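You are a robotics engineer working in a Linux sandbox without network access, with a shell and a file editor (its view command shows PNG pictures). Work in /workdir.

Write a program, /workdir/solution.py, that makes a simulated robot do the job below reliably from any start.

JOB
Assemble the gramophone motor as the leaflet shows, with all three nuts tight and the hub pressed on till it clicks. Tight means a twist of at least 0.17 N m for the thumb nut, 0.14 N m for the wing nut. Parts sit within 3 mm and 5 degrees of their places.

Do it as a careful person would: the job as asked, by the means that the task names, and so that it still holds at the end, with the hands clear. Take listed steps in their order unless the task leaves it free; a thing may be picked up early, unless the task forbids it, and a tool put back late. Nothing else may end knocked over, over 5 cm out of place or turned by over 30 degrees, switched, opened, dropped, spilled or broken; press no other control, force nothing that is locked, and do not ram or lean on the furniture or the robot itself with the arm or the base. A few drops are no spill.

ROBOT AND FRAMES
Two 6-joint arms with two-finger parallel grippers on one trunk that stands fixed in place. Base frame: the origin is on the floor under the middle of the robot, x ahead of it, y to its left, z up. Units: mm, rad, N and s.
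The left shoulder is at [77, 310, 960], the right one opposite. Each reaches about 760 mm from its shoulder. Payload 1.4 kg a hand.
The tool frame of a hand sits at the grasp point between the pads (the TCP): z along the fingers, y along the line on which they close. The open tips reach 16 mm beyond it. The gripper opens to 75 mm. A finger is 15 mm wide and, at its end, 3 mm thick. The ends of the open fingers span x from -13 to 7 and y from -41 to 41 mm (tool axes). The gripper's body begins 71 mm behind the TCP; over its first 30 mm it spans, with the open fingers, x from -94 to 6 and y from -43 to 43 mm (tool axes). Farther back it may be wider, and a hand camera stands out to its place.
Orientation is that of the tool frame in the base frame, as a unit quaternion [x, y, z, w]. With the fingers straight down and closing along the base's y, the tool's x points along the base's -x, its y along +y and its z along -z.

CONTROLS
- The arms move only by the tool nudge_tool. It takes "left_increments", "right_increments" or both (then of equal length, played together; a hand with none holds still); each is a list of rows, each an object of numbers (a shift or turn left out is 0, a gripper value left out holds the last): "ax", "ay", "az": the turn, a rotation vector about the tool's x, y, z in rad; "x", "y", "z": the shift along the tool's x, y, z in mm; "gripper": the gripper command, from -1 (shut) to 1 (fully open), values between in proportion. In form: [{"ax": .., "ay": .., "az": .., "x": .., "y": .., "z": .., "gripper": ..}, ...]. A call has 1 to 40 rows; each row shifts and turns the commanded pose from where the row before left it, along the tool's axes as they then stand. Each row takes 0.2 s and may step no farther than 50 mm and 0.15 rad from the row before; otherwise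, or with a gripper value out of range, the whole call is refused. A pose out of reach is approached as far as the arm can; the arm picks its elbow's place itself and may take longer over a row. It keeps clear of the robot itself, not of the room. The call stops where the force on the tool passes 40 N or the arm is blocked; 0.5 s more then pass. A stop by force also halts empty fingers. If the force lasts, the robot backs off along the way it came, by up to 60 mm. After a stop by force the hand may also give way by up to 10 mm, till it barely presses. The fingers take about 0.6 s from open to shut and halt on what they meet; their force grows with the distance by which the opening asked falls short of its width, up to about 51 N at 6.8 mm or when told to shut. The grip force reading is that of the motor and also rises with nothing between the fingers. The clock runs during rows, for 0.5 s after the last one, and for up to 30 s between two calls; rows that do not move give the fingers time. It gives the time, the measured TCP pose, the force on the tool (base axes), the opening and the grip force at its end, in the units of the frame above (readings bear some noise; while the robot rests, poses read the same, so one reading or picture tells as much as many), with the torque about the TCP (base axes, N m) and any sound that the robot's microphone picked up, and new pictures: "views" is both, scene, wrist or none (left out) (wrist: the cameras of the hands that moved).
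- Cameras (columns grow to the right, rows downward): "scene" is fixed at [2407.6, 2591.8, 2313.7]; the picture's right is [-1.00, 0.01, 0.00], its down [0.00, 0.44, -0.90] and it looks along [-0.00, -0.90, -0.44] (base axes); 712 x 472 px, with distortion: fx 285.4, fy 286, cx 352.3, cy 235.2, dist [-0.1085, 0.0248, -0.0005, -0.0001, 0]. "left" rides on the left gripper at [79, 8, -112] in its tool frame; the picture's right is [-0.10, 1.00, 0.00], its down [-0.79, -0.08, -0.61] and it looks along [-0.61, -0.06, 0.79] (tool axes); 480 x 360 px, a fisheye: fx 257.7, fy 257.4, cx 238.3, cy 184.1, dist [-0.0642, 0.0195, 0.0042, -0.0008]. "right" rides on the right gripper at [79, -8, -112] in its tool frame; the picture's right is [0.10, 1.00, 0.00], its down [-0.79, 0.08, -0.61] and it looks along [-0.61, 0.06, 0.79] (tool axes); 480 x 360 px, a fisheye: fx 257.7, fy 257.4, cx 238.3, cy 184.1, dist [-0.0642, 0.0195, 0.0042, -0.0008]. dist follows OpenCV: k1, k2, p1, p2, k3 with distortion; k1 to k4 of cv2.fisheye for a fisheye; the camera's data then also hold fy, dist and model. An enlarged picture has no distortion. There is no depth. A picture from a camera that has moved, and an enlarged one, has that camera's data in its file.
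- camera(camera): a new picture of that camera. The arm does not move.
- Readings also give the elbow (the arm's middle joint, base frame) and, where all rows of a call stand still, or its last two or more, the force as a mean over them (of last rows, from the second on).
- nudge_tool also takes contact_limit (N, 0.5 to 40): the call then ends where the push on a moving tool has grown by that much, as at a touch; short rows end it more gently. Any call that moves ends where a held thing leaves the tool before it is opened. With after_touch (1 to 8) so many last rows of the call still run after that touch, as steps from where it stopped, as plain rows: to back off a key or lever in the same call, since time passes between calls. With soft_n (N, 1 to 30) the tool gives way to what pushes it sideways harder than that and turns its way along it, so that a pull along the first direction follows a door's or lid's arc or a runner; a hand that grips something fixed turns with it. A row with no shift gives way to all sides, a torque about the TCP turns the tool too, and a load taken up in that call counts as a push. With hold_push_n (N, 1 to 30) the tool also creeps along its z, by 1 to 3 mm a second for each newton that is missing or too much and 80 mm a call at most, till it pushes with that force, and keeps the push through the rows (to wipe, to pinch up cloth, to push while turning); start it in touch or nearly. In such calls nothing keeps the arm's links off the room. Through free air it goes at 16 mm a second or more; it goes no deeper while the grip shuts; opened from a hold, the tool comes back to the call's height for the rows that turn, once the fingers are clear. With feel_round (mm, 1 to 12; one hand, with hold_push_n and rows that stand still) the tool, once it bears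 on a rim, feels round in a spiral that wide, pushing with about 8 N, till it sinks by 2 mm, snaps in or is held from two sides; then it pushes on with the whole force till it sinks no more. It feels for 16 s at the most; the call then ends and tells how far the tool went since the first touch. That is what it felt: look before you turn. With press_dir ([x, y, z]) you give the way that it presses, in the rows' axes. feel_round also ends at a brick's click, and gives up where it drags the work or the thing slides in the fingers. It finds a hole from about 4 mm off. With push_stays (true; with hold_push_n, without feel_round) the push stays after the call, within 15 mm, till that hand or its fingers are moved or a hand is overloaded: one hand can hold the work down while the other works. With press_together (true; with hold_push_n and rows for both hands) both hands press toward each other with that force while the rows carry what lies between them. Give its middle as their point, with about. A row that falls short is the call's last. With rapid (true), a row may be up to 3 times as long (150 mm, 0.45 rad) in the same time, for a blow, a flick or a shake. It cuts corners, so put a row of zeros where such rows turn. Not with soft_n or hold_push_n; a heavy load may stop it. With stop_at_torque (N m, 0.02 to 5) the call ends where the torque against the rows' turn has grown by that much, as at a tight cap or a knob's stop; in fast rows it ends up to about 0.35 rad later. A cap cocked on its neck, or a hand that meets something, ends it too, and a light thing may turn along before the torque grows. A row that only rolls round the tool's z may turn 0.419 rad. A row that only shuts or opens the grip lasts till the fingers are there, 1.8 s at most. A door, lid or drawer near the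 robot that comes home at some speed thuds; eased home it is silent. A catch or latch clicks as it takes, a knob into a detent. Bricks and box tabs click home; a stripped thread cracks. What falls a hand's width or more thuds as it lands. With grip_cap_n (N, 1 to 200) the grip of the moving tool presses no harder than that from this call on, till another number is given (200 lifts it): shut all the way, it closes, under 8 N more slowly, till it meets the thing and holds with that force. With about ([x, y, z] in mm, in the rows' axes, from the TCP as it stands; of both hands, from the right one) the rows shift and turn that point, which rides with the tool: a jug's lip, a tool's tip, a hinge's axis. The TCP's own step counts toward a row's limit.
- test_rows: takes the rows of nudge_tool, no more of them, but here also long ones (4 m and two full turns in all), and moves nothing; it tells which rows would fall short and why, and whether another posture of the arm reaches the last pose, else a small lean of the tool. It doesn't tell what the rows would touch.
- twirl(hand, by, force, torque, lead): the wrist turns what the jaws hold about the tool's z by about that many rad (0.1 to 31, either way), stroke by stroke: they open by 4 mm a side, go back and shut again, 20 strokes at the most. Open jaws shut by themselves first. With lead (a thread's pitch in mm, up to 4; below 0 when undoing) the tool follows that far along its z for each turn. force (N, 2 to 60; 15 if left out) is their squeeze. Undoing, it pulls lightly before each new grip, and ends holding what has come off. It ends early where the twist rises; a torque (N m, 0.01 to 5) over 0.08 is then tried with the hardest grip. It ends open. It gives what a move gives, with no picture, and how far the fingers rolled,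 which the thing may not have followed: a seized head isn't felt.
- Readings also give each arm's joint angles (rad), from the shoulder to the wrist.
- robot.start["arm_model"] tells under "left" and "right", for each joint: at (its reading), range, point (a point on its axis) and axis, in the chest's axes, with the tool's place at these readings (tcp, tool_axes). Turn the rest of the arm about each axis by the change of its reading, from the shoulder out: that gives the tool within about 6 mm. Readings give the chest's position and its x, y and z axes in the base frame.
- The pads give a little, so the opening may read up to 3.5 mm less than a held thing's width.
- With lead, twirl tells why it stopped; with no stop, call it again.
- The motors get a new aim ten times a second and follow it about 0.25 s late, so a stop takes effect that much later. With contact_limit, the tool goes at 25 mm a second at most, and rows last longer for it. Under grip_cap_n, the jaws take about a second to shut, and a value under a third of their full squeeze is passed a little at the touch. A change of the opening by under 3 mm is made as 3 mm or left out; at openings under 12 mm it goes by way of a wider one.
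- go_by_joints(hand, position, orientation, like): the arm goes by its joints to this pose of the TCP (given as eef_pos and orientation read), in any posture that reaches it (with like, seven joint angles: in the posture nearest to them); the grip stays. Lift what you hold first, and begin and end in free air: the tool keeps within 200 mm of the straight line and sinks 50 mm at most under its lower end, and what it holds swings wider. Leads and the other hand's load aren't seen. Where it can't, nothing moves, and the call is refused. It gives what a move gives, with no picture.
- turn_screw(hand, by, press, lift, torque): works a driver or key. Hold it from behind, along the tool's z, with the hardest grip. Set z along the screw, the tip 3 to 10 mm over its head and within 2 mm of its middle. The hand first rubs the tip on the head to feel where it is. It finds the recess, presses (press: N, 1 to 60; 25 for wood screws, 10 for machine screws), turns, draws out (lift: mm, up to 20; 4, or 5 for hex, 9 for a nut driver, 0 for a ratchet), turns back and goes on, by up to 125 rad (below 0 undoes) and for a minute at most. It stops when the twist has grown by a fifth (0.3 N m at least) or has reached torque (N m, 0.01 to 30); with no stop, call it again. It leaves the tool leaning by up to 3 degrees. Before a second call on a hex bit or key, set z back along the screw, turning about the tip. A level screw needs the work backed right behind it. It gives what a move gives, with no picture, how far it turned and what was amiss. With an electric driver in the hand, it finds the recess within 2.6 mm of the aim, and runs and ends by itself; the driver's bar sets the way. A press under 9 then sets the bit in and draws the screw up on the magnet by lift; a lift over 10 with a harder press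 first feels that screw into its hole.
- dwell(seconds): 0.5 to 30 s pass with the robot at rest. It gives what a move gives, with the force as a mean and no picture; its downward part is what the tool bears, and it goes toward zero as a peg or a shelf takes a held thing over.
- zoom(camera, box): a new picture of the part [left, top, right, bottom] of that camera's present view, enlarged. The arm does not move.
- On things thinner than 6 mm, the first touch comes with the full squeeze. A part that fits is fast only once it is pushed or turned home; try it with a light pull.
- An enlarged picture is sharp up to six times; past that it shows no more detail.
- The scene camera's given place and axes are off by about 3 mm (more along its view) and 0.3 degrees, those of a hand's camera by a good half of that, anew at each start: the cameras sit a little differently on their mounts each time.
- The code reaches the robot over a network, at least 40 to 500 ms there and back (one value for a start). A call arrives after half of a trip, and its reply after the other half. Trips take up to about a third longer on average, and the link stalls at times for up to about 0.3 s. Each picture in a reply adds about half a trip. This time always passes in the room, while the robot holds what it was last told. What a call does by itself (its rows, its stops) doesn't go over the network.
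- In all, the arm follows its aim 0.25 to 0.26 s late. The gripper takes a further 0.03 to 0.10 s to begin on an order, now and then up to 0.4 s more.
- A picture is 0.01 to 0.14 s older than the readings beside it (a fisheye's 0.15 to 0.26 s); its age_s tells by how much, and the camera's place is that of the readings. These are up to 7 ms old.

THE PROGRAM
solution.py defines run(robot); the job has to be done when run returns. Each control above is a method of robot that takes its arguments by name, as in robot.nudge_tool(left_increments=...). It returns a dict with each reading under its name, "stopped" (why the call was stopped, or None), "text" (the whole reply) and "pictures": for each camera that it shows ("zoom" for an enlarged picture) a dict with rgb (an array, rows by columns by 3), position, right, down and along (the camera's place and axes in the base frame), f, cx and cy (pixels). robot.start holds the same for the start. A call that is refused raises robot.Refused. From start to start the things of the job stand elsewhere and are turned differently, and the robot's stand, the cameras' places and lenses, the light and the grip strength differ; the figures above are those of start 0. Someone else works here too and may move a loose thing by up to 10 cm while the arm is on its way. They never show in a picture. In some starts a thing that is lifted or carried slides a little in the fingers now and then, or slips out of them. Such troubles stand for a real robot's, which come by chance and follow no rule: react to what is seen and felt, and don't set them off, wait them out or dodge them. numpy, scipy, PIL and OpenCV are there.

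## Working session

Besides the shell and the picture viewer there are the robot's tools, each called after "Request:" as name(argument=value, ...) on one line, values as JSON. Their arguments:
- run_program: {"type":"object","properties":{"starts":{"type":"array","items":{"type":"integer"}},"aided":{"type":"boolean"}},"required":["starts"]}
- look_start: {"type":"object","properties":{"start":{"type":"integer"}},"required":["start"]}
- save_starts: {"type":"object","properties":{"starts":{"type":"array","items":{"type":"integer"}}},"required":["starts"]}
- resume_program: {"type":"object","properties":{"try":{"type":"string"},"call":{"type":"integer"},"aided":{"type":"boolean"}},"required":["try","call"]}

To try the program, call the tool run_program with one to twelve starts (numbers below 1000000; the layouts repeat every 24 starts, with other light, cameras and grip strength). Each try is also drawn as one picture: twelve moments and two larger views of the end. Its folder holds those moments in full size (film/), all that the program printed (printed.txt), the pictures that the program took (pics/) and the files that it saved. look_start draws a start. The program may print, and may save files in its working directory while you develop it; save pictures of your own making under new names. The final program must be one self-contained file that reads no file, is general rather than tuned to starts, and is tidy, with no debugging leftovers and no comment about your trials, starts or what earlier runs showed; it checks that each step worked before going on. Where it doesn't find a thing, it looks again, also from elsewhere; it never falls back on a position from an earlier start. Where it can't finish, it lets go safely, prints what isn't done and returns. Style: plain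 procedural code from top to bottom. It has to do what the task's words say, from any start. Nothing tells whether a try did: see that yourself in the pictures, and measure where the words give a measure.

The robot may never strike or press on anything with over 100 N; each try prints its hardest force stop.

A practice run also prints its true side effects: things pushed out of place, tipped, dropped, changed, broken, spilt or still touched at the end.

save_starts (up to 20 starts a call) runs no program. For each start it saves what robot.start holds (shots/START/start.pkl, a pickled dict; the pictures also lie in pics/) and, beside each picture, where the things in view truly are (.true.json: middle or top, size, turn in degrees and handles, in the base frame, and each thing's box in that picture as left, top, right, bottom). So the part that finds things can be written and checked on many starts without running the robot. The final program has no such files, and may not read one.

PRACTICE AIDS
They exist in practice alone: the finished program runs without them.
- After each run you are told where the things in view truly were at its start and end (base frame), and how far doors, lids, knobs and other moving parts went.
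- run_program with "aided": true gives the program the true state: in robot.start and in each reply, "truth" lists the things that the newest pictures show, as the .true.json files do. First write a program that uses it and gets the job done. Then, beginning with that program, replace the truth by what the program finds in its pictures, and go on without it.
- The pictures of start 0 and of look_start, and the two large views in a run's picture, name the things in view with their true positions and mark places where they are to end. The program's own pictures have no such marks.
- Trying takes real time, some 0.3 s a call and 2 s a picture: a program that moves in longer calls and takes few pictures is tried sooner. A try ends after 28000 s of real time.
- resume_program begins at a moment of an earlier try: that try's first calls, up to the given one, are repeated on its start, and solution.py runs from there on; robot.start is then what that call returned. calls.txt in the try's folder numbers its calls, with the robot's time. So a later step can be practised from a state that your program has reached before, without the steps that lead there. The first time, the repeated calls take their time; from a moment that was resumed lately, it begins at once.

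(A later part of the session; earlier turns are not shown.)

```bash
cd /workdir && cat src/70_handling.py src/80_job.py
```

```text
# ---------------------------------------------------------------- looking at parts

def blockers_of(name):
    return standing_things([name])


def refit(hand, name, reach, turn=0.0):
    """Looks at a part that lies within reach mm, and so many rad about its axis, of where it was seen.
    Tells whether it is there."""
    thing, blockers = job.things[name], blockers_of(name)
    view = look(hand, middle_of(thing.solid, thing.pose), size_of(thing.solid) + 2 * reach + 15)
    guesses = [thing.pose @ spin(angle) for angle in np.linspace(-turn, turn, 2 * int(turn / 0.06) + 1)]
    guess = sweep(view, thing.solid, guesses, reach, 0.5, blockers)[0]
    spread = (2 + reach / 2, 2 + reach / 2, 1.5, 0.01, 0.01, 0.05 + turn)
    result = fit([view], thing.solid, guess, spread, blockers=blockers, prior=thing.pose)
    if result.score > 0.33:
        thing.pose = nearest_like(thing, result.pose, thing.pose)
    return result.score > 0.33


def refit_held():
    """Measures how the part sits in the fingers. Tells whether it was seen there. A picture tells
    little about its distance, so it is taken to have stayed in place unless it plainly has not."""
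    held, pads = job.held, np.array([0, 0, 10.0])
    thing = job.things[held.name]
    axes = rot([0, np.arctan2(held.pose[0, 2], held.pose[2, 2]), 0])
    m, options = thing.solid, dict(pivot=pads, prior=held.pose, axes=axes)
    view = in_tool_frame(look(held.hand, middle_of(m, tool_pose(held.hand) @ held.pose), size_of(m) + 25))
    free = fit([view], m, held.pose, (3, 0.7, 3, 0.01, 0.1, 0.1), search=2.5, **options)
    if free.score < 0.35:
        tipped = [turned(held.pose, rot([0, angle, 0]), pads) for angle in np.arange(-0.6, 0.61, 0.06)]
        other = best_fit([view], m, sweep(view, m, tipped, 10, 0.6)[:3], (6, 1, 6, 0.02, 0.3, 0.2), **options)
        free = other if other.score > free.score + 0.08 else free
    firm = fit([view], m, free.pose, (0.2, 0.2, 0.2, 0.002, 0.003, 0.1), search=1, **options)
    result = firm if firm.score > free.score - 0.06 else free
    if result.score > 0.25:
        moved = middle_of(m, result.pose) - middle_of(m, held.pose)
        ray = unit(middle_of(m, result.pose) - view.camera[:3, 3])
        too_far = max(0, moved @ ray - 1 - 2 * np.linalg.norm(np.cross(moved, ray)))
        held.pose = nearest_like(thing, pose(p=-too_far * ray) @ result.pose, held.pose)
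    return result.score > 0.25


def bed_offset(hand, point, before=None, doubt=1.0):
    """Where the bed truly lies in the frame that the readings give, as seen around a point.
    before is what a picture from nearly the same place has shown, doubt how many mm that may be off."""
    view, bed = look(hand, point * [0.8, 0.7, 0.6], 220), assembly()
    hiding = standing_things([name for name, thing in job.things.items() if thing.fixed] + ['board'])
    if job.held is not None:
        hiding.append((swollen(job.things[job.held.name].solid, 1.5), view.tool @ job.held.pose))
    if before is not None:
        result = fit([view], bed, before, doubt * np.array([1, 1, 0.7, 0.003, 0.003, 0.006]), pivot=point, blockers=hiding)
        return result.pose if result.score > 0.3 else before
    options = dict(pivot=point, blockers=hiding, search=2.5, prior=np.eye(4))
    guesses = [np.eye(4), sweep(view, bed, [twist(np.r_[0, 0, 0, 0, 0, yaw], point) for yaw in (-0.015, 0, 0.015)], 14, 0.8, hiding)[0]]
    spread = (4, 4, 3, 0.01, 0.01, 0.012)
    result = thorough_fit([view], bed, best_fit([view], bed, guesses, spread, **options).pose, spread, [(0, 4, 0), (4, 0, 0)], **options)
    return result.pose if result.score > 0.3 else np.eye(4)


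def over_post(thing, T):
    return np.linalg.norm((T - thing.seat)[:2, 3]) < 8 and T[2, 2] > 0.95


def is_raised(name):
    """Tells whether the part is on its stand or on its post."""
    return stand_of(name) is not None or over_post(job.things[name], job.things[name].pose)


def upright_on_seat(thing):
    """The part's seat, turned as the part is if that may be any way."""
    return thing.seat if len(thing.likes) == 1 else pose(p=thing.seat[:3, 3]) @ spin(heading(thing.pose))


def still_there(hand, name, turn):
    """Looks at a part from above. Tells whether it lies as was thought, within so many rad; if not, finds how it lies."""
    thing, before = job.things[name], job.things[name].pose
    middle = middle_of(thing.solid, before)
    if is_raised(name):
        seen = refit(hand, name, 16)
    else:
        result = identify(hand, [name], middle)
        seen = result is not None and (result.merit > LIKELY or alike(thing, result.pose, before, 10, 10 * DEG))
        thing.pose = nearest_like(thing, result.pose, before) if seen else before
    if not seen:
        find_again(name, middle)
    return seen and alike(thing, thing.pose, before, 18, turn)


def height_on_post(hand, name):
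    """Measures how a part sits on its post. Gives how far it is over its seat, or None if it is not there."""
    thing = job.things[name]
    seat = thing.pose = upright_on_seat(thing)
    place, blockers = bed_offset(hand, seat[:3, 3] + thing.rise * UP) @ seat, blockers_of(name)
    view = look(hand, middle_of(thing.solid, place), size_of(thing.solid) + 30)
    spread = (0.5, 0.5, 1, 0.005, 0.005, 0.003 + 0.1 * (size_of(thing.solid) < 60))
    results = [fit([view], thing.solid, shift(0, 0, lift) @ place, spread, blockers=blockers, search=1.2)
               for lift in np.arange(0, min(thing.rise, 24), 2.0)]
    best = max(results, key=lambda result: result.score - 0.03 * (result is not results[0]))
    thing.pose = seat @ inv(place) @ best.pose
    return thing.pose[2, 3] - seat[2, 3] if best.score > 0.25 else None


def checked_height(hand, name, limit):
    """The part's height on its post; if it seems to be over the limit or missing, as seen from other sides too."""
    thing, sights = job.things[name], []
    middle = middle_of(thing.solid, thing.seat)
    for turn in (None, 0.4, -0.4):
        if turn is not None:
            look_from(hand, viewpoint(hand, middle, bearing(hand, middle) + turn, 15 * DEG, 200))
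        height = height_on_post(hand, name)
        if height is not None:
            sights.append((height, thing.pose))
            if height < limit:
                break
    height, thing.pose = min(sights, key=lambda sight: sight[0], default=(None, thing.pose))
    return height


# ---------------------------------------------------------------- taking and putting

FEELING_STEPS = [(0, 0), (0, 0), (1.3, 0), (-1.3, 0), (0, 0), (0, 1.3), (0, -1.3), (2.6, 0), (-2.6, 0)]


def close_on(name, move):
    """Brings the open fingers round the part and shuts them. Tells whether they hold it.
    Tips that are to end on the floor are steered into place a little above it."""
    thing, hand = job.things[name], move.hand
    room = clearance(relief(standing_things([name]), 0), apply(thing.pose @ move.grip, hand_points(gap_of(hand))))
    hover = 2.5 * (room < 1.5)
    goal = shift(0, 0, hover) @ thing.pose @ move.grip
    for _ in range(4):
        steer(hand, goal, gain=0.8)
        miss = abs(miss_of(hand, goal)[:3])
        if miss.max() > 9 or (miss.max() > 3 and np.linalg.norm(job.reading[hand + '_ft_force']) > 15):
            return False
        if (miss < (1.5, 1.5, max(1, move.bite / 5))).all():
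            break
    if hover:
        steer(hand, goal, drop=hover, push=1.5, stride=3)
    set_gap(hand, 0)
    if not -min(5, move.width / 2) < gap_of(hand) - move.width < 3:
        return False
    within = inv(tool_pose(hand)) @ thing.pose
    closing = (thing.pose[:3, :3].T @ (thing.pose @ move.grip)[:3, 1])
    within = turned(within, turn_onto(within[:3, :3] @ closing, (0, 1, 0)), apply(within, move.centre))
    job.held = SimpleNamespace(hand=hand, name=name, width=move.width, gap=gap_of(hand),
                               pose=shift(0, -apply(within, move.centre)[1], 0) @ within)
    thing.pose = None
    return True


def reach_for(name, move):
    """Takes the open hand over a part and looks at it. Tells whether the planned grip still suits it."""
    thing, hand, heights = job.things[name], move.hand, relief(standing_things([name]), 0)
    thing.pose, points = move.start, hand_points(min(move.width + 12, FULL_GAP))
    travel(hand, thing.pose @ move.grip @ shift(0, 0, -48), gap=min(move.width + 20, FULL_GAP))
    if not still_there(hand, name, 9 * DEG):
        return False
    tool = shift(0, 0, (move.start - thing.pose)[2, 3]) @ thing.pose @ move.grip
    return headroom(tool, points, heights) > -4 and not near_trunk(hand, tool, points, 0)


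def take(name, move):
    """Grips the part and lifts it. Tells whether that worked."""
    thing, hand, gap = job.things[name], move.hand, move.width + 14
    if not reach_for(name, move):
        thing.failures.append(move.start @ move.grip)
        return False
    approach = (30, 5 if gap < FULL_GAP else move.bite + 6)
    glide(hand, [thing.pose @ move.grip @ shift(0, 0, -back) for back in approach], stride=14, gap=gap)
    if not (refit(hand, name, 4) and close_on(name, move)):
        thing.failures.append(thing.pose @ move.grip)
        open_and_leave(hand, gap)
        return False
    if stand_of(name):
        del job.things[stand_of(name)].load[name]
    glide(hand, [tool_pose(hand), shift(0, 0, 45) @ tool_pose(hand)], stride=9)
    return True


def height_over(hand, goal):
    return -miss_of(hand, goal)[2]


def slack_of(hand):
    """How far the command lies under the one that would just hold the tool where it is."""
    return (aim_for(hand, tool_pose(hand)) - job.aims[hand])[2, 3]


def ease(hand):
    """Takes the push off the tool. Gives how far it moves sideways with that."""
    before = tool_pose(hand)
    glide(hand, [before], stride=15)
    return np.linalg.norm(miss_of(hand, before)[:2])


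def touch_down(goal, rise, depth):
    """Lowers the held part squarely till it is depth mm on its post or bears on something. Tells if it went on."""
    hand = job.held.hand
    for _ in range(6):
        steer(hand, level_with(hand, goal), drop=np.clip(height_over(hand, goal) - rise - 2.5, 0.3, 6))
        if slack_of(hand) > 14:
            return False
        if np.linalg.norm(miss_of(hand, goal)[:2]) < 0.7 and height_over(hand, goal) < rise + 5:
            break
    steer(hand, level_with(hand, goal), drop=np.clip(height_over(hand, goal) - rise + depth, 3, 12), push=1.5, stride=3)
    if rise - depth < height_over(hand, goal) < rise - 1.2:
        steer(hand, tool_pose(hand), push=1.5, stride=3)
    return height_over(hand, goal) < rise - depth


def miss_on_tip(seat, bed, doubt):
    """Looks at the held part and at its post. Gives the height of the part's foot, and the shift
    and the turn that would take it onto the post's tip."""
    held, rise = job.held, job.things[job.held.name].rise
    refit_held()
    T = tool_pose(held.hand) @ held.pose
    tip = shift(0, 0, rise) @ bed_offset(held.hand, seat[:3, 3] + rise * UP, bed, doubt) @ seat
    return T[2, 3], untwist(tip @ inv(T), T[:3, 3])


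def thread_on(seat, bed):
    """Brings the held part onto its post and lowers it. Tells whether it went on far enough to be let go.
    Where a small part bears on the tip, both are equally far from the camera, so a picture shows the miss.
    A nut that can sink only a little is first set on the tip, to feel how high that is."""
    held, hand, thing = job.held, job.held.hand, job.things[job.held.name]
    tip, small, play = seat[:3, 3] + thing.rise * UP, size_of(thing.solid) < 150, thing.rise - thing.thread
    doubt, shallow = 1.0 if small else 0.3, play < 8
    above = shift(0, 0, thing.rise + 9) @ bed @ seat @ inv(held.pose)
    if np.linalg.norm(miss_of(hand, above)[:2]) > 3 and height_over(hand, above) > 7:
        steer(hand, level_with(hand, above), gain=0.8)
    steer(hand, above, gain=0.8)
    bed = bed_offset(hand, tip, bed, doubt)
    place, touched = bed @ seat, False
    ray = unit(tip - apply(tool_pose(hand), mount_of(hand)[:3, 3]))
    ahead = unit(ray * [1, 1, 0])
    for attempt, (along, across) in enumerate([(0, 3.8)] * shallow + FEELING_STEPS):
        offset = along * ahead + across * np.cross(UP, ahead)
        goal = pose(p=offset) @ place @ inv(held.pose)
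        sunk = touch_down(goal, thing.rise, np.clip(play / 3, 3, 7)) and (touched or not shallow)
        if sunk and not shallow and lower(shift(0, 0, thing.thread) @ goal) < max(3, play - 15):
            return True
        level, miss = miss_on_tip(seat, bed, doubt)
        if sunk and shallow and np.linalg.norm(np.cross(miss[:3] - play * UP, ray)) < 1.2 + 0.15 * attempt:
            return ease(hand) < 3.5
        if miss[2] > 9:
            return False
        if miss[2] > -9:
            miss[:3] += offset - small * np.clip(miss[2] * ray[2] / (ray[2] ** 2 + 0.04), -5, 5) * ray
            higher = small * np.clip(level - place[2, 3] - thing.rise + 0.5, -4 if shallow and not touched else 0, 4)
            step = np.r_[np.clip(miss[:2], -4, 4), higher, 0, 0, miss[5]]
            place, touched = twist((0.6 if touched else 1) * step, place[:3, 3]) @ place, True
        low = tool_pose(hand)
        glide(hand, [low, shift(0, 0, 12 + 5 * (not small) + 4 * sunk) @ low], stride=5)
        if sunk and shallow and height_over(hand, low) < 3:
            return True
    return False


def wiggle(hand, point, turn):
    """Rocks the hand a little about a point, and turns it to and fro about the upright there."""
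    A, pivot = job.aims[hand], apply(job.read_poses[hand] @ inv(tool_pose(hand)), point)
    phases = np.arange(1, 9) * np.pi / 4
    send(hand, [twist(np.r_[0, 0, 0, 0.012 * out[:2], turn * out[1]], pivot) @ A for out in spokes(phases)] + [A])


def lower(goal):
    """Lowers the held part along its post till it bears. Tells how far it is then above the goal."""
    hand = job.held.hand
    if height_over(hand, goal) > 1.5:
        glide(hand, [level_with(hand, goal), goal], stride=6, push=1.5)
    for push in (3, 5, 7):
        if height_over(hand, goal) < 2:
            break
        send(hand, steps_between(job.aims[hand], aim_for(hand, goal, push), 4))
        if height_over(hand, goal) > 2:
            wiggle(hand, apply(tool_pose(hand), job.held.pose[:3, 3]), 0.1 if is_round(job.things[job.held.name]) else 0.01)
    if slack_of(hand) > 14:
        ease(hand)
    return height_over(hand, goal)


def put(name, seat):
    """Threads the held part onto its post and lowers it till it bears. Tells whether it may be let go."""
    thing, held, hand = job.things[name], job.held, job.held.hand
    aside = -55 if name == 'bridge' else 0
    hand_there = apply(seat @ inv(held.pose), hand_points(gap_of(hand)))
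    over = max(thing.rise + 14, 6 - clearance(relief(standing_things(), 8), hand_there))
    travel(hand, shift(aside, 0, over) @ seat @ inv(held.pose))
    refit_held()
    bed = bed_offset(hand, seat[:3, 3] + thing.rise * UP)
    if aside:
        glide(hand, [shift(0, 0, over) @ bed @ seat @ inv(held.pose)], stride=12)
    if thread_on(seat, bed):
        return True
    glide(hand, [tool_pose(hand), shift(0, 0, over) @ bed @ seat @ inv(held.pose)], stride=6)
    return False


def set_down(T):
    """Lowers the held part to the board, about as the pose T says."""
    held, hand = job.held, job.held.hand
    travel(hand, shift(0, 0, 35) @ T @ inv(held.pose))
    refit_held()
    goal = T @ inv(held.pose)
    goal = shift(0, 0, BOARD_TOP - apply(goal, carried_points(hand))[:, 2].min()) @ goal
    steer(hand, shift(0, 0, 5) @ goal, gain=1, stride=8)
    steer(hand, level_with(hand, goal), drop=4 + height_over(hand, goal), stride=3)


def open_and_leave(hand, gap):
    """Eases the hand, sets the fingers and draws them back along their length."""
    ease(hand)
    set_gap(hand, gap)
    glide(hand, [tool_pose(hand) @ shift(0, 0, -48)], stride=10)


def let_go(T):
    """Opens the fingers just enough, and lifts the hand off the part, which is left at T."""
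    held, job.held = job.held, None
    job.things[held.name].pose = T
    open_and_leave(held.hand, held.width + 9)


def drag(name):
    """Draws a part that no grip reaches to a better place, under the shut fingertips."""
    thing = job.things[name]
    planned = thing.pose = on_floor(name, thing.pose)
    plan = plan_drag(name)
    if plan is None:
        raise Stuck(f'the {name} lies where no grip reaches it')
    hand = plan.hand
    travel(hand, plan.tool @ shift(0, 0, -45), gap=0)
    if not still_there(hand, name, 25 * DEG):
        return
    start = pose(p=middle_of(thing.solid, thing.pose) - middle_of(thing.solid, planned)) @ plan.tool
    end = pose(p=plan.way) @ start
    glide(hand, [shift(0, 0, 15) @ start], stride=10)
    for height in (9, 5):
        steer(hand, shift(0, 0, height) @ start, gain=0.9)
    steer(hand, level_with(hand, start), drop=height_over(hand, start), push=2.5)
    for _ in range(8):
        way_left = np.linalg.norm(miss_of(hand, end)[:2])
        if way_left < 3 or np.linalg.norm((job.aims[hand] - job.read_poses[hand])[:2, 3]) > 35:
            break
        steer(hand, level_with(hand, end), gain=min(1, 15 / way_left))
    thing.pose = pose(p=(tool_pose(hand) - start)[:3, 3] * [1, 1, 0]) @ thing.pose
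    glide(hand, [tool_pose(hand), shift(0, 0, 40) @ tool_pose(hand)], stride=10)


def lay_aside():
    """Sets the held part down as it is, on a free spot of the board."""
    held, thing = job.held, job.things[job.held.name]
    spot = np.r_[free_spots(size_of(thing.solid) / 2, reliefs(held.name)[0])[1 if held.hand == 'left' else 2], 0]
    T = tool_pose(held.hand) @ held.pose
    T = pose(rot((bearing(held.hand, spot) - bearing(held.hand, T[:3, 3])) * UP) @ T[:3, :3], spot)
    T = lowered(thing.solid, T, BOARD_TOP)
    set_down(T)
    let_go(T)




# ---------------------------------------------------------------- the job

def begin(robot):
    job.robot, job.held, job.clicked = robot, None, False
    note_reading(robot.start)
    job.aims = dict(job.read_poses)
    job.mounts = {hand: inv(job.aims[hand]) @ camera_pose(robot.start['pictures'][hand]) for hand in HANDS}
    job.lenses = {hand: dict(robot.start['pictures'][hand], rgb=None, mount=job.mounts[hand]) for hand in HANDS}
    job.parked = {hand: False for hand in HANDS}
    job.first_guess, job.errors, job.sights = shift(-450, 0, -750), np.zeros(54), []
    update_estimate(0)
    parts, stands = make_parts(), make_stands()
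    job.parts, job.stands, job.things = list(parts), list(stands), {**parts, **stands}
    for name, m in (('bed', make_bed()), ('board', make_board()), ('unexplored', make_unexplored())):
        job.things[name] = SimpleNamespace(solid=m, pose=np.eye(4), fixed=name == 'bed')


def make_move(name, move):
    """Takes a part to a stop on the way, or onto its post. Tells whether it was left on the post."""
    if not take(name, move):
        return False
    if move.rest is not None:
        set_down(move.goal)
        let_go(move.rest)
        return False
    job.clicked = False
    if not (put(name, move.goal) or put(name, move.goal)):
        lay_aside()
        return False
    if name == 'hub':
        press_home()
    let_go(move.goal)
    return True


def after_slip(name, move):
    """Frees the hand that has lost a part. Tells whether that was over its post; if not, finds it."""
    thing, held, job.held = job.things[name], job.held, None
    T = tool_pose(held.hand) @ held.pose
    open_and_leave(held.hand, held.width + 9)
    if over_post(thing, T):
        thing.pose = move.goal
    else:
        find_again(name, middle_of(thing.solid, T))
    return over_post(thing, T)


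def is_seated(hand, name):
    """Looks at a part that was left on its post, and screws it down if it is a nut."""
    thing = job.things[name]
    height = checked_height(hand, name, thing.thread + 2.5)
    if thing.thread and height is not None and height < thing.thread + 2.5:
        height = checked_height(screw_down(name), name, 3)
        if height is None or height > 4.5:
            raise Stuck(f'the {name} is tight, but not seen on its seat')
        return True
    if height is None:
        find_again(name, thing.seat[:3, 3])
        return False
    if name == 'hub' and not job.clicked:
        return False
    return height < 2.5 and (len(thing.likes) > 1 or abs(wrap(heading(thing.pose) - heading(thing.seat))) < 3.5 * DEG)


def fit_part(name):
    """Brings a part to its seat, move by move."""
    thing = job.things[name]
    for attempt in range(30):
        move = plan_move(name)
        if move is None:
            look_again(name, 0.5 * (-1) ** attempt)
            move = plan_move(name)
        if move is None:
            drag(name)
            continue
        try:
            on_post = make_move(name, move)
        except Slipped:
            on_post = after_slip(name, move)
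        if on_post and is_seated(move.hand, name):
            thing.pose, thing.fixed = upright_on_seat(thing), True
            return
    raise Stuck(f'the {name} could not be brought to its place')


def run(robot):
    begin(robot)
    troubles = Stuck, Slipped, robot.Refused
    try:
        survey()
        for name in job.parts:
            fit_part(name)
        print('The motor is assembled.')
    except troubles as trouble:
        print('Stopped:', trouble)
        print('Not done:', ', '.join(name for name in job.parts if not job.things[name].fixed))
    for last_step in [lay_aside] * (job.held is not None) + [lambda: park('left'), lambda: park('right')]:
        try:
            last_step()
        except troubles as trouble:
            job.held = None
            print('While clearing the hands:', trouble)
```

```bash
cd /workdir && cat tmp/g; echo; grep -n "pawl\|SKIP" runs/040_start127/printed.txt | cut -c1-150 | awk 'NR%1==0' | wc -l; grep -n "PLAN\|plan\|SKIP\|drag" runs/040_start127/printed.txt | grep -i "pawl" | cut -c1-190 | head -70
```

```text
#!/bin/bash
# g RUN from to pattern [width]
tmp/f $1 $2 $3 400 | grep -E "$4" | sed -E 's/ t=[0-9]+//; s/identify (left|right) \[[^]]*\] \[[^]]*\]/id \1/; s/TRUE \[[^]]*\] //; s/ +/ /g' | cut -c1-${5:-170}

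105
383:[417 t=866 r=2212/1763] PLAN pawl right cost 17.7 leans -14 45 from [-152.19   55.7    -7.91] to [-99.   31.5   5. ] head 120 tilt 0 
387:[419 t=892 r=2257/1777] PLAN pawl right cost 18.8 leans -10 45 from [-150.38   51.65   -4.7 ] to [-99.   31.5   5. ] head -90 tilt 0 
391:[421 t=917 r=2299/1795] PLAN pawl right cost 20.0 leans -11 50 from [-149.14   50.32   -7.57] to [-99.   31.5   5. ] head 120 tilt 0 
405:[438 t=968 r=2366/1837] PLAN pawl right cost 21.0 leans -13 45 from [-148.78   48.39   -7.46] to [-99.   31.5   5. ] head 120 tilt 0 
409:[441 t=1001 r=2410/1856] PLAN pawl right cost 22.2 leans 16 25 from [-148.2    43.75   -5.09] to [-99.   31.5   4.5] head -7 tilt 90 
413:[443 t=1031 r=2459/1878] PLAN pawl right cost 21.7 leans -13 45 from [-148.49   43.92   -6.14] to [-99.   31.5   5. ] head 120 tilt 0 
417:[445 t=1064 r=2509/1901] PLAN pawl left cost 17.3 leans 14 -35 from [-148.33   44.41   -4.09] to [-84. 291.   5.] head 180 tilt 0 
421:[448 t=1101 r=2561/1922] PLAN pawl right cost 23.2 leans -13 45 from [-148.33   47.15   -7.89] to [-99.   31.5   5. ] head 120 tilt 0 
425:[451 t=1139 r=2590/1950] PLAN pawl NONE [-147.9   44.1   -6.1] head -98 tilt 99 TRUE [-147.   46.   -7.] d [ 1.  2. -1.] yaw 85.0 tilt 90
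428:[454 t=1150 r=2602/1959] PLAN pawl NONE [-149.3   48.9   -6.8] head -93 tilt 82 TRUE [-147.   46.   -7.] d [ 2. -3. -0.] yaw 85.0 tilt 90
434:[456 t=1159 r=2643/1966] PLAN pawl right cost 8.8 leans -16 40 from [-149.21   53.02    7.23] to [-99.   31.5   5. ] head 60 tilt 0 
438:[459 t=1196 r=2697/1992] PLAN pawl right cost 29.5 leans -10 -5 from [-148.51   46.3    -7.1 ] to [ -87.  -229.5    4. ] head 10 tilt 90 
442:[461 t=1230 r=2751/2017] PLAN pawl right cost 24.8 leans -15 45 from [-148.14   43.46   -7.48] to [-99.   31.5   5. ] head 120 tilt 0 
450:[472 t=1277 r=2820/2056] PLAN pawl right cost 26.2 leans -11 45 from [-147.87   42.13   -7.36] to [-99.   31.5   5. ] head 120 tilt 0 
454:[474 t=1307 r=2870/2074] PLAN pawl left cost 15.8 leans 15 -35 from [-146.79   17.52   -4.02] to [-84. 291.   5.] head 180 tilt 0 
458:[477 t=1348 r=2933/2104] PLAN pawl left cost 19.6 leans -12 45 from [-147.45   15.37   -7.88] to [-99.   31.5   5. ] head 60 tilt 0 
462:[479 t=1384 r=2994/2130] PLAN pawl left cost 34.4 leans -6 40 from [-147.73   14.28   -3.22] to [-99.   31.5   5. ] head 46 tilt 180 
466:[481 t=1416 r=3045/2148] PLAN pawl left cost 22.4 leans -11 50 from [-146.65   16.44   -7.83] to [-99.   31.5   5. ] head 60 tilt 0 
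470:[483 t=1449 r=3099/2166] PLAN pawl left cost 16.8 leans 14 -35 from [-148.06   16.48   -4.56] to [-84. 291.   5.] head 180 tilt 0 
474:[485 t=1485 r=3160/2189] PLAN pawl left cost 22.6 leans -12 45 from [-146.61   16.58   -7.31] to [-99.   31.5   5. ] head 60 tilt 0 
478:[487 t=1522 r=3225/2216] PLAN pawl right cost 18.0 leans 16 -35 from [-148.26   16.36   -4.44] to [ -87.  -229.5    5. ] head -150 tilt 0 
482:[490 t=1562 r=3290/2241] PLAN pawl left cost 21.4 leans -12 45 from [-149.01   13.78   -5.56] to [-99.   31.5   5. ] head 60 tilt 0 
486:[493 t=1602 r=3356/2269] PLAN pawl left cost 25.6 leans -12 50 from [-147.2    15.86   -7.51] to [-99.   31.5   5. ] head 60 tilt 0 
490:[495 t=1634 r=3380/2289] PLAN pawl NONE [-146.1   16.    -4. ] head -93 tilt 101 TRUE [-146.   15.   -7.] d [ 0. -1. -3.] yaw 93.0 tilt 90
493:[498 t=1647 r=3428/2297] PLAN pawl right cost 20.6 leans 37 -20 from [-149.84   12.47   10.93] to [ -87.  -229.5    4. ] head 10 tilt 90 
497:[500 t=1682 r=3493/2320] PLAN pawl left cost 24.0 leans 17 15 from [-146.64    1.55   -0.39] to [-84.  291.    4.5] head -67 tilt 90 
501:[503 t=1720 r=3561/2345] PLAN pawl left cost 25.3 leans -7 50 from [-147.58   15.36   -7.77] to [-99.   31.5   5. ] head 60 tilt 0 
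508:[513 t=1773 r=3648/2389] PLAN pawl left cost 28.5 leans -12 50 from [-146.83   17.04   -7.64] to [-99.   31.5   5. ] head 60 tilt 0 
512:[515 t=1804 r=3709/2406] PLAN pawl left cost 30.6 leans -12 40 from [-146.73   31.24   -4.56] to [-99.   31.5   5. ] head -120 tilt 0 
516:[517 t=1836 r=3734/2428] PLAN pawl NONE [-146.1   29.2   -4.3] head -97 tilt 102 TRUE [-146.   29.   -7.] d [ 0. -0. -3.] yaw 89.0 tilt 90
519:[520 t=1849 r=3745/2437] PLAN pawl NONE [-146.9   25.3   -8.4] head -92 tilt 92 TRUE [-146.   29.   -7.] d [1. 4. 1.] yaw 89.0 tilt 90
525:[523 t=1860 r=3801/2446] PLAN pawl right cost 10.3 leans -11 40 from [-146.97   35.93    5.81] to [-99.   31.5   5. ] head 60 tilt 0 
529:[526 t=1898 r=3864/2465] PLAN pawl left cost 35.0 leans -15 45 from [-147.44   27.81   -8.05] to [-99.   31.5   5. ] head 60 tilt 0 
533:SKIPPED pawl the pawl could not be brought to its place
```

```bash
cd /workdir && sed -n 378,460p runs/040_start127/printed.txt | sed -E 's/ t=[0-9]+ r=[0-9\/]+//; s/ +/ /g' | cut -c1-230
```

```text
[412] STOPPED stopped in row 9 (right hand): the torque grew by the amount asked; the commanded pose is now the measured one
[412] swing to -34 at 13 gap 0.0/21.1 grip 57.9 stop True miss [ 0.3 -0.4 -0.1 0.1 -0.1 0. ] Tz -0.04 Fz -0.2 lead [-0.8 -1.4 -0.4]
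[416] ov129 bed_offset right score 0.63/1279 moved [-0.2 -0.6 0.7 -0. -0.5 -0.1] 
[417] ov130 HEIGHT right thumb nut -0.8 score 0.50 [ 0.3 -100.1 92.1] head -19 tilt 0 TRUE [ 0. -100. 93.] d [-0. 0. 1.] yaw -122.0 tilt 0
[417] checkpoint right thumb nut
[417] PLAN pawl right cost 17.7 leans -14 45 from [-152.19 55.7 -7.91] to [-99. 31.5 5. ] head 120 tilt 0 
[418] travel right miss [-0.7 1.1 -1.7 0. -0.1 0.2] gap 45.1 
[419] ov131 identify right ['pawl'] [-152.19 55.7 -7.91] -> True (pawl merit 0.58 score 0.67 [-150.4 51.6 -6.7] head 81 tilt 85 TRUE [-149. 54. -7.] d [ 1. 2. -0.] yaw 81.0 tilt 90)
[419] took pawl False gap 45.1 grip force 0.0
[419] PLAN pawl right cost 18.8 leans -10 45 from [-150.38 51.65 -4.7 ] to [-99. 31.5 5. ] head -90 tilt 0 
[420] travel right miss [ 1.2 1.5 2.3 0.3 0.4 -0.3] gap 45.1 
[421] ov132 identify right ['pawl'] [-150.38 51.65 -4.7 ] -> True (pawl merit 0.68 score 0.71 [-149.1 50.3 -8.6] head -100 tilt 91 TRUE [-149. 54. -7.] d [0. 4. 2.] yaw 81.0 tilt 90)
[421] took pawl False gap 45.1 grip force 0.0
[421] PLAN pawl right cost 20.0 leans -11 50 from [-149.14 50.32 -7.57] to [-99. 31.5 5. ] head 120 tilt 0 
[422] travel right miss [-0.1 0.6 0.1 -0.2 -0.2 -0.2] gap 45.1 
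[423] ov133 identify right ['pawl'] [-149.14 50.32 -7.57] -> True (pawl merit 0.70 score 0.72 [-150.6 51.3 -8.5] head -100 tilt 91 TRUE [-149. 54. -7.] d [2. 3. 1.] yaw 81.0 tilt 90)
[425] ov134 refit right pawl score 0.65/283 moved [ 1.1 -1.4 0.4 0.7 -0.1 -0.3] [-149.5 49.9 -8.2] head -100 tilt 91 TRUE [-149. 54. -7.] d [0. 4. 1.] yaw 81.0 tilt 90
[426] steer drop 0.0 miss [ 1.6 0.7 1.3 0.3 0.1 -0.4] z 6.8 slack -0.9 Fz 0.1
[427] steer drop 0.0 miss [ 1.2 0.8 1.3 0.1 0.2 -0.1] z 6.8 slack -1.9 Fz 0.4
[428] steer drop 0.0 miss [-0.1 0.7 0.7 0. -0.4 -0.1] z 7.4 slack -2.4 Fz -1.9
[429] steer drop 2.5 miss [ 0.6 0.9 2.3 -0.1 -0.4 0.1] z 5.8 slack 2.7 Fz 1.2
[431] STOPPED stopped in row 4 (right hand): the held thing left the tool; the commanded pose is now the measured one
[434] FIND pawl [-147.99 48.67 12.55]
[436] travel left miss [-1.8 0.2 -0.8 0. 0.1 0. ] gap 74.9 
[437] ov135 spots [(-148, 60), (-48, 120), (-14, 192), (54, 118), (112, 118)]
[438] ov136 identify left ['pawl'] [-148. 60. 0.] -> True (pawl merit 0.52 score 0.59 [-148.8 48.4 -9.5] head -94 tilt 88 TRUE [-147. 46. -7.] d [ 2. -2. 2.] yaw 85.0 tilt 90)
[438] AFTER SLIP pawl False
[438] PLAN pawl right cost 21.0 leans -13 45 from [-148.78 48.39 -7.46] to [-99. 31.5 5. ] head 120 tilt 0 
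[440] travel right miss [-2. 0.7 -1. -0.3 0.2 0.4] gap 46.0 
[441] ov137 identify right ['pawl'] [-148.78 48.39 -7.46] -> True (pawl merit 0.51 score 0.59 [-148.2 43.8 -7.1] head -96 tilt 98 TRUE [-147. 46. -7.] d [1. 2. 0.] yaw 85.0 tilt 90)
[441] took pawl False gap 46.0 grip force 0.0
[441] PLAN pawl right cost 22.2 leans 16 25 from [-148.2 43.75 -5.09] to [-99. 31.5 4.5] head -7 tilt 90 
[442] travel right miss [-0.5 0. 0.3 0.3 -0. -0.3] gap 46.0 
[443] ov138 identify right ['pawl'] [-148.2 43.75 -5.09] -> True (pawl merit 0.39 score 0.52 [-148.5 43.9 -6.1] head -95 tilt 88 TRUE [-147. 46. -7.] d [ 1. 2. -1.] yaw 85.0 tilt 90)
[443] took pawl False gap 46.0 grip force 0.2
[443] PLAN pawl right cost 21.7 leans -13 45 from [-148.49 43.92 -6.14] to [-99. 31.5 5. ] head 120 tilt 0 
[444] travel right miss [-2.1 1. -1.3 -0.1 -0.2 0.1] gap 46.0 
[445] ov139 identify right ['pawl'] [-148.49 43.92 -6.14] -> True (pawl merit 0.53 score 0.66 [-148.3 44.4 -6.1] head 86 tilt 79 TRUE [-147. 46. -7.] d [ 1. 2. -1.] yaw 85.0 tilt 90)
[445] took pawl False gap 46.0 grip force 0.1
[445] PLAN pawl left cost 17.3 leans 14 -35 from [-148.33 44.41 -4.09] to [-84. 291. 5.] head 180 tilt 0 
[447] travel left miss [-0.1 0.6 -0.5 0.2 0. 0.1] gap 45.8 
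[448] ov140 identify left ['pawl'] [-148.33 44.41 -4.09] -> True (pawl merit 0.39 score 0.52 [-148.3 47.2 -7.9] head -95 tilt 88 TRUE [-147. 46. -7.] d [ 1. -1. 1.] yaw 85.0 tilt 90)
[448] took pawl False gap 45.8 grip force 0.0
[448] PLAN pawl right cost 23.2 leans -13 45 from [-148.33 47.15 -7.89] to [-99. 31.5 5. ] head 120 tilt 0 
[450] travel right miss [-1.5 -1.1 -3.3 -0.1 -0.1 0.3] gap 46.0 
[451] ov141 identify right ['pawl'] [-148.33 47.15 -7.89] -> True (pawl merit 0.50 score 0.59 [-147.9 44.1 -6.1] head -98 tilt 99 TRUE [-147. 46. -7.] d [ 1. 2. -1.] yaw 85.0 tilt 90)
[451] took pawl False gap 46.0 grip force 0.1
[451] PLAN pawl NONE [-147.9 44.1 -6.1] head -98 tilt 99 TRUE [-147. 46. -7.] d [ 1. 2. -1.] yaw 85.0 tilt 90
[453] travel left miss [-1.3 -1.1 1. 0.4 0.2 0.3] gap 74.9 
[454] ov142 identify left ['pawl'] [-147.91 44.09 -6.1 ] -> True (pawl merit 0.47 score 0.68 [-149.3 48.9 -6.8] head -93 tilt 82 TRUE [-147. 46. -7.] d [ 2. -3. -0.] yaw 85.0 tilt 90)
[454] PLAN pawl NONE [-149.3 48.9 -6.8] head -93 tilt 82 TRUE [-147. 46. -7.] d [ 2. -3. -0.] yaw 85.0 tilt 90
[454] RAKE pawl [-149.3 48.9 -6.8] head -93 tilt 82 TRUE [-147. 46. -7.] d [ 2. -3. -0.] yaw 85.0 tilt 90
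[454] drag plan ('left', array([-21.21, -21.21, 0. ]), np.float64(0.22134718126152184), array([ 0., 0., -1.]), array([-0.34, 0.94, 0. ]))
[455] travel left miss [-0.3 0.6 1.9 -0.5 -0.2 -0.4] gap 0.0 
[456] ov143 identify left ['pawl'] [-149.32 48.88 -4.79] -> True (pawl merit 0.54 score 0.66 [-149.2 53. 7.2] head 41 tilt 81 TRUE [-147. 46. -7.] d [ 2. -7. -14.] yaw 85.0 tilt 90)
[456] dragged [-149.2 53. 7.2] head 41 tilt 81 TRUE [-147. 46. -7.] d [ 2. -7. -14.] yaw 85.0 tilt 90
[456] PLAN pawl right cost 8.8 leans -16 40 from [-149.21 53.02 7.23] to [-99. 31.5 5. ] head 60 tilt 0 
[458] travel right miss [-2.5 2.7 -1. -0. 0.4 -0.1] gap 31.0 
[459] ov144 identify right ['pawl'] [-149.21 53.02 7.23] -> True (pawl merit 0.56 score 0.68 [-148.5 46.3 -9.1] head 83 tilt 85 TRUE [-147. 46. -7.] d [ 2. -0. 2.] yaw 85.0 tilt 90)
[459] took pawl False gap 31.0 grip force 0.1
[459] PLAN pawl right cost 29.5 leans -10 -5 from [-148.51 46.3 -7.1 ] to [ -87. -229.5 4. ] head 10 tilt 90 
[460] travel right miss [-0.7 -0.7 1. 0.2 -0.1 0.4] gap 46.0 
[461] ov145 identify right ['pawl'] [-148.51 46.3 -7.1 ] -> True (pawl merit 0.59 score 0.65 [-148.1 43.5 -9. ] head -94 tilt 90 TRUE [-147. 46. -7.] d [1. 3. 2.] yaw 85.0 tilt 90)
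[461] took pawl False gap 46.0 grip force 0.0
[461] PLAN pawl right cost 24.8 leans -15 45 from [-148.14 43.46 -7.48] to [-99. 31.5 5. ] head 120 tilt 0 
[462] travel right miss [-0.7 0.3 0. -0.3 -0.2 -0.2] gap 46.0 
[463] ov146 identify right ['pawl'] [-148.14 43.46 -7.48] -> True (pawl merit 0.53 score 0.56 [-148.3 43.2 -8.8] head -96 tilt 85 TRUE [-147. 46. -7.] d [1. 3. 2.] yaw 85.0 tilt 90)
[465] ov147 refit right pawl score 0.52/232 moved [ 0.5 -1. -1.1 -0. -1.3 -0.7] [-147.9 42.1 -9.9] head -96 tilt 86 TRUE [-147. 46. -7.] d [1. 4. 3.] yaw 85.0 tilt 90
[466] steer drop 0.0 miss [-0.6 -0.4 -1.2 -0.3 -0.5 -0.3] z 9.0 slack 1.4 Fz 0.3
[467] steer drop 0.0 miss [-0.4 0.5 -0.7 0.1 -0. -0. ] z 8.5 slack 1.8 Fz 1.4
[468] steer drop 2.5 miss [0.2 0.5 1.5 0.2 0.3 0.1] z 6.3 slack 7.2 Fz 2.8
[472] took pawl False gap 40.0 grip force 0.1
[472] PLAN pawl right cost 26.2 leans -11 45 from [-147.87 42.13 -7.36] to [-99. 31.5 5. ] head 120 tilt 0 
[473] travel right miss [ 0.6 1.1 1.7 0.3 -0. 0.1] gap 46.0 
[474] ov148 identify right ['pawl'] [-147.87 42.13 -7.36] -> True (pawl merit 0.25 score 0.47 [-146.8 17.5 -6. ] head 102 tilt 75 TRUE [-146. 15. -7.] d [ 1. -3. -1.] yaw 93.0 tilt 90)
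[474] took pawl False gap 46.0 grip force 0.0
[474] PLAN pawl left cost 15.8 leans 15 -35 from [-146.79 17.52 -4.02] to [-84. 291. 5.] head 180 tilt 0 
[476] travel left miss [-0.1 -0.2 -2. 0.4 0.3 0.2] gap 46.7 
[477] ov149 identify left ['pawl'] [-146.79 17.52 -4.02] -> True (pawl merit 0.41 score 0.52 [-147.5 15.4 -7.9] head -88 tilt 87 TRUE [-146. 15. -7.] d [ 1. -0. 1.] yaw 93.0 tilt 90)
[477] took pawl False gap 46.7 grip force 0.1
[477] PLAN pawl left cost 19.6 leans -12 45 from [-147.45 15.37 -7.88] to [-99. 31.5 5. ] head 60 tilt 0 
[478] travel left miss [-1.2 0.2 1.1 0. 0.1 -0.4] gap 46.7 
[479] ov150 identify left ['pawl'] [-147.45 15.37 -7.88] -> True (pawl merit 0.49 score 0.63 [-147.7 14.3 -4.7] head -79 tilt 104 TRUE [-146. 15. -7.] d [ 2. 1. -2.] yaw 93.0 tilt 90)
```

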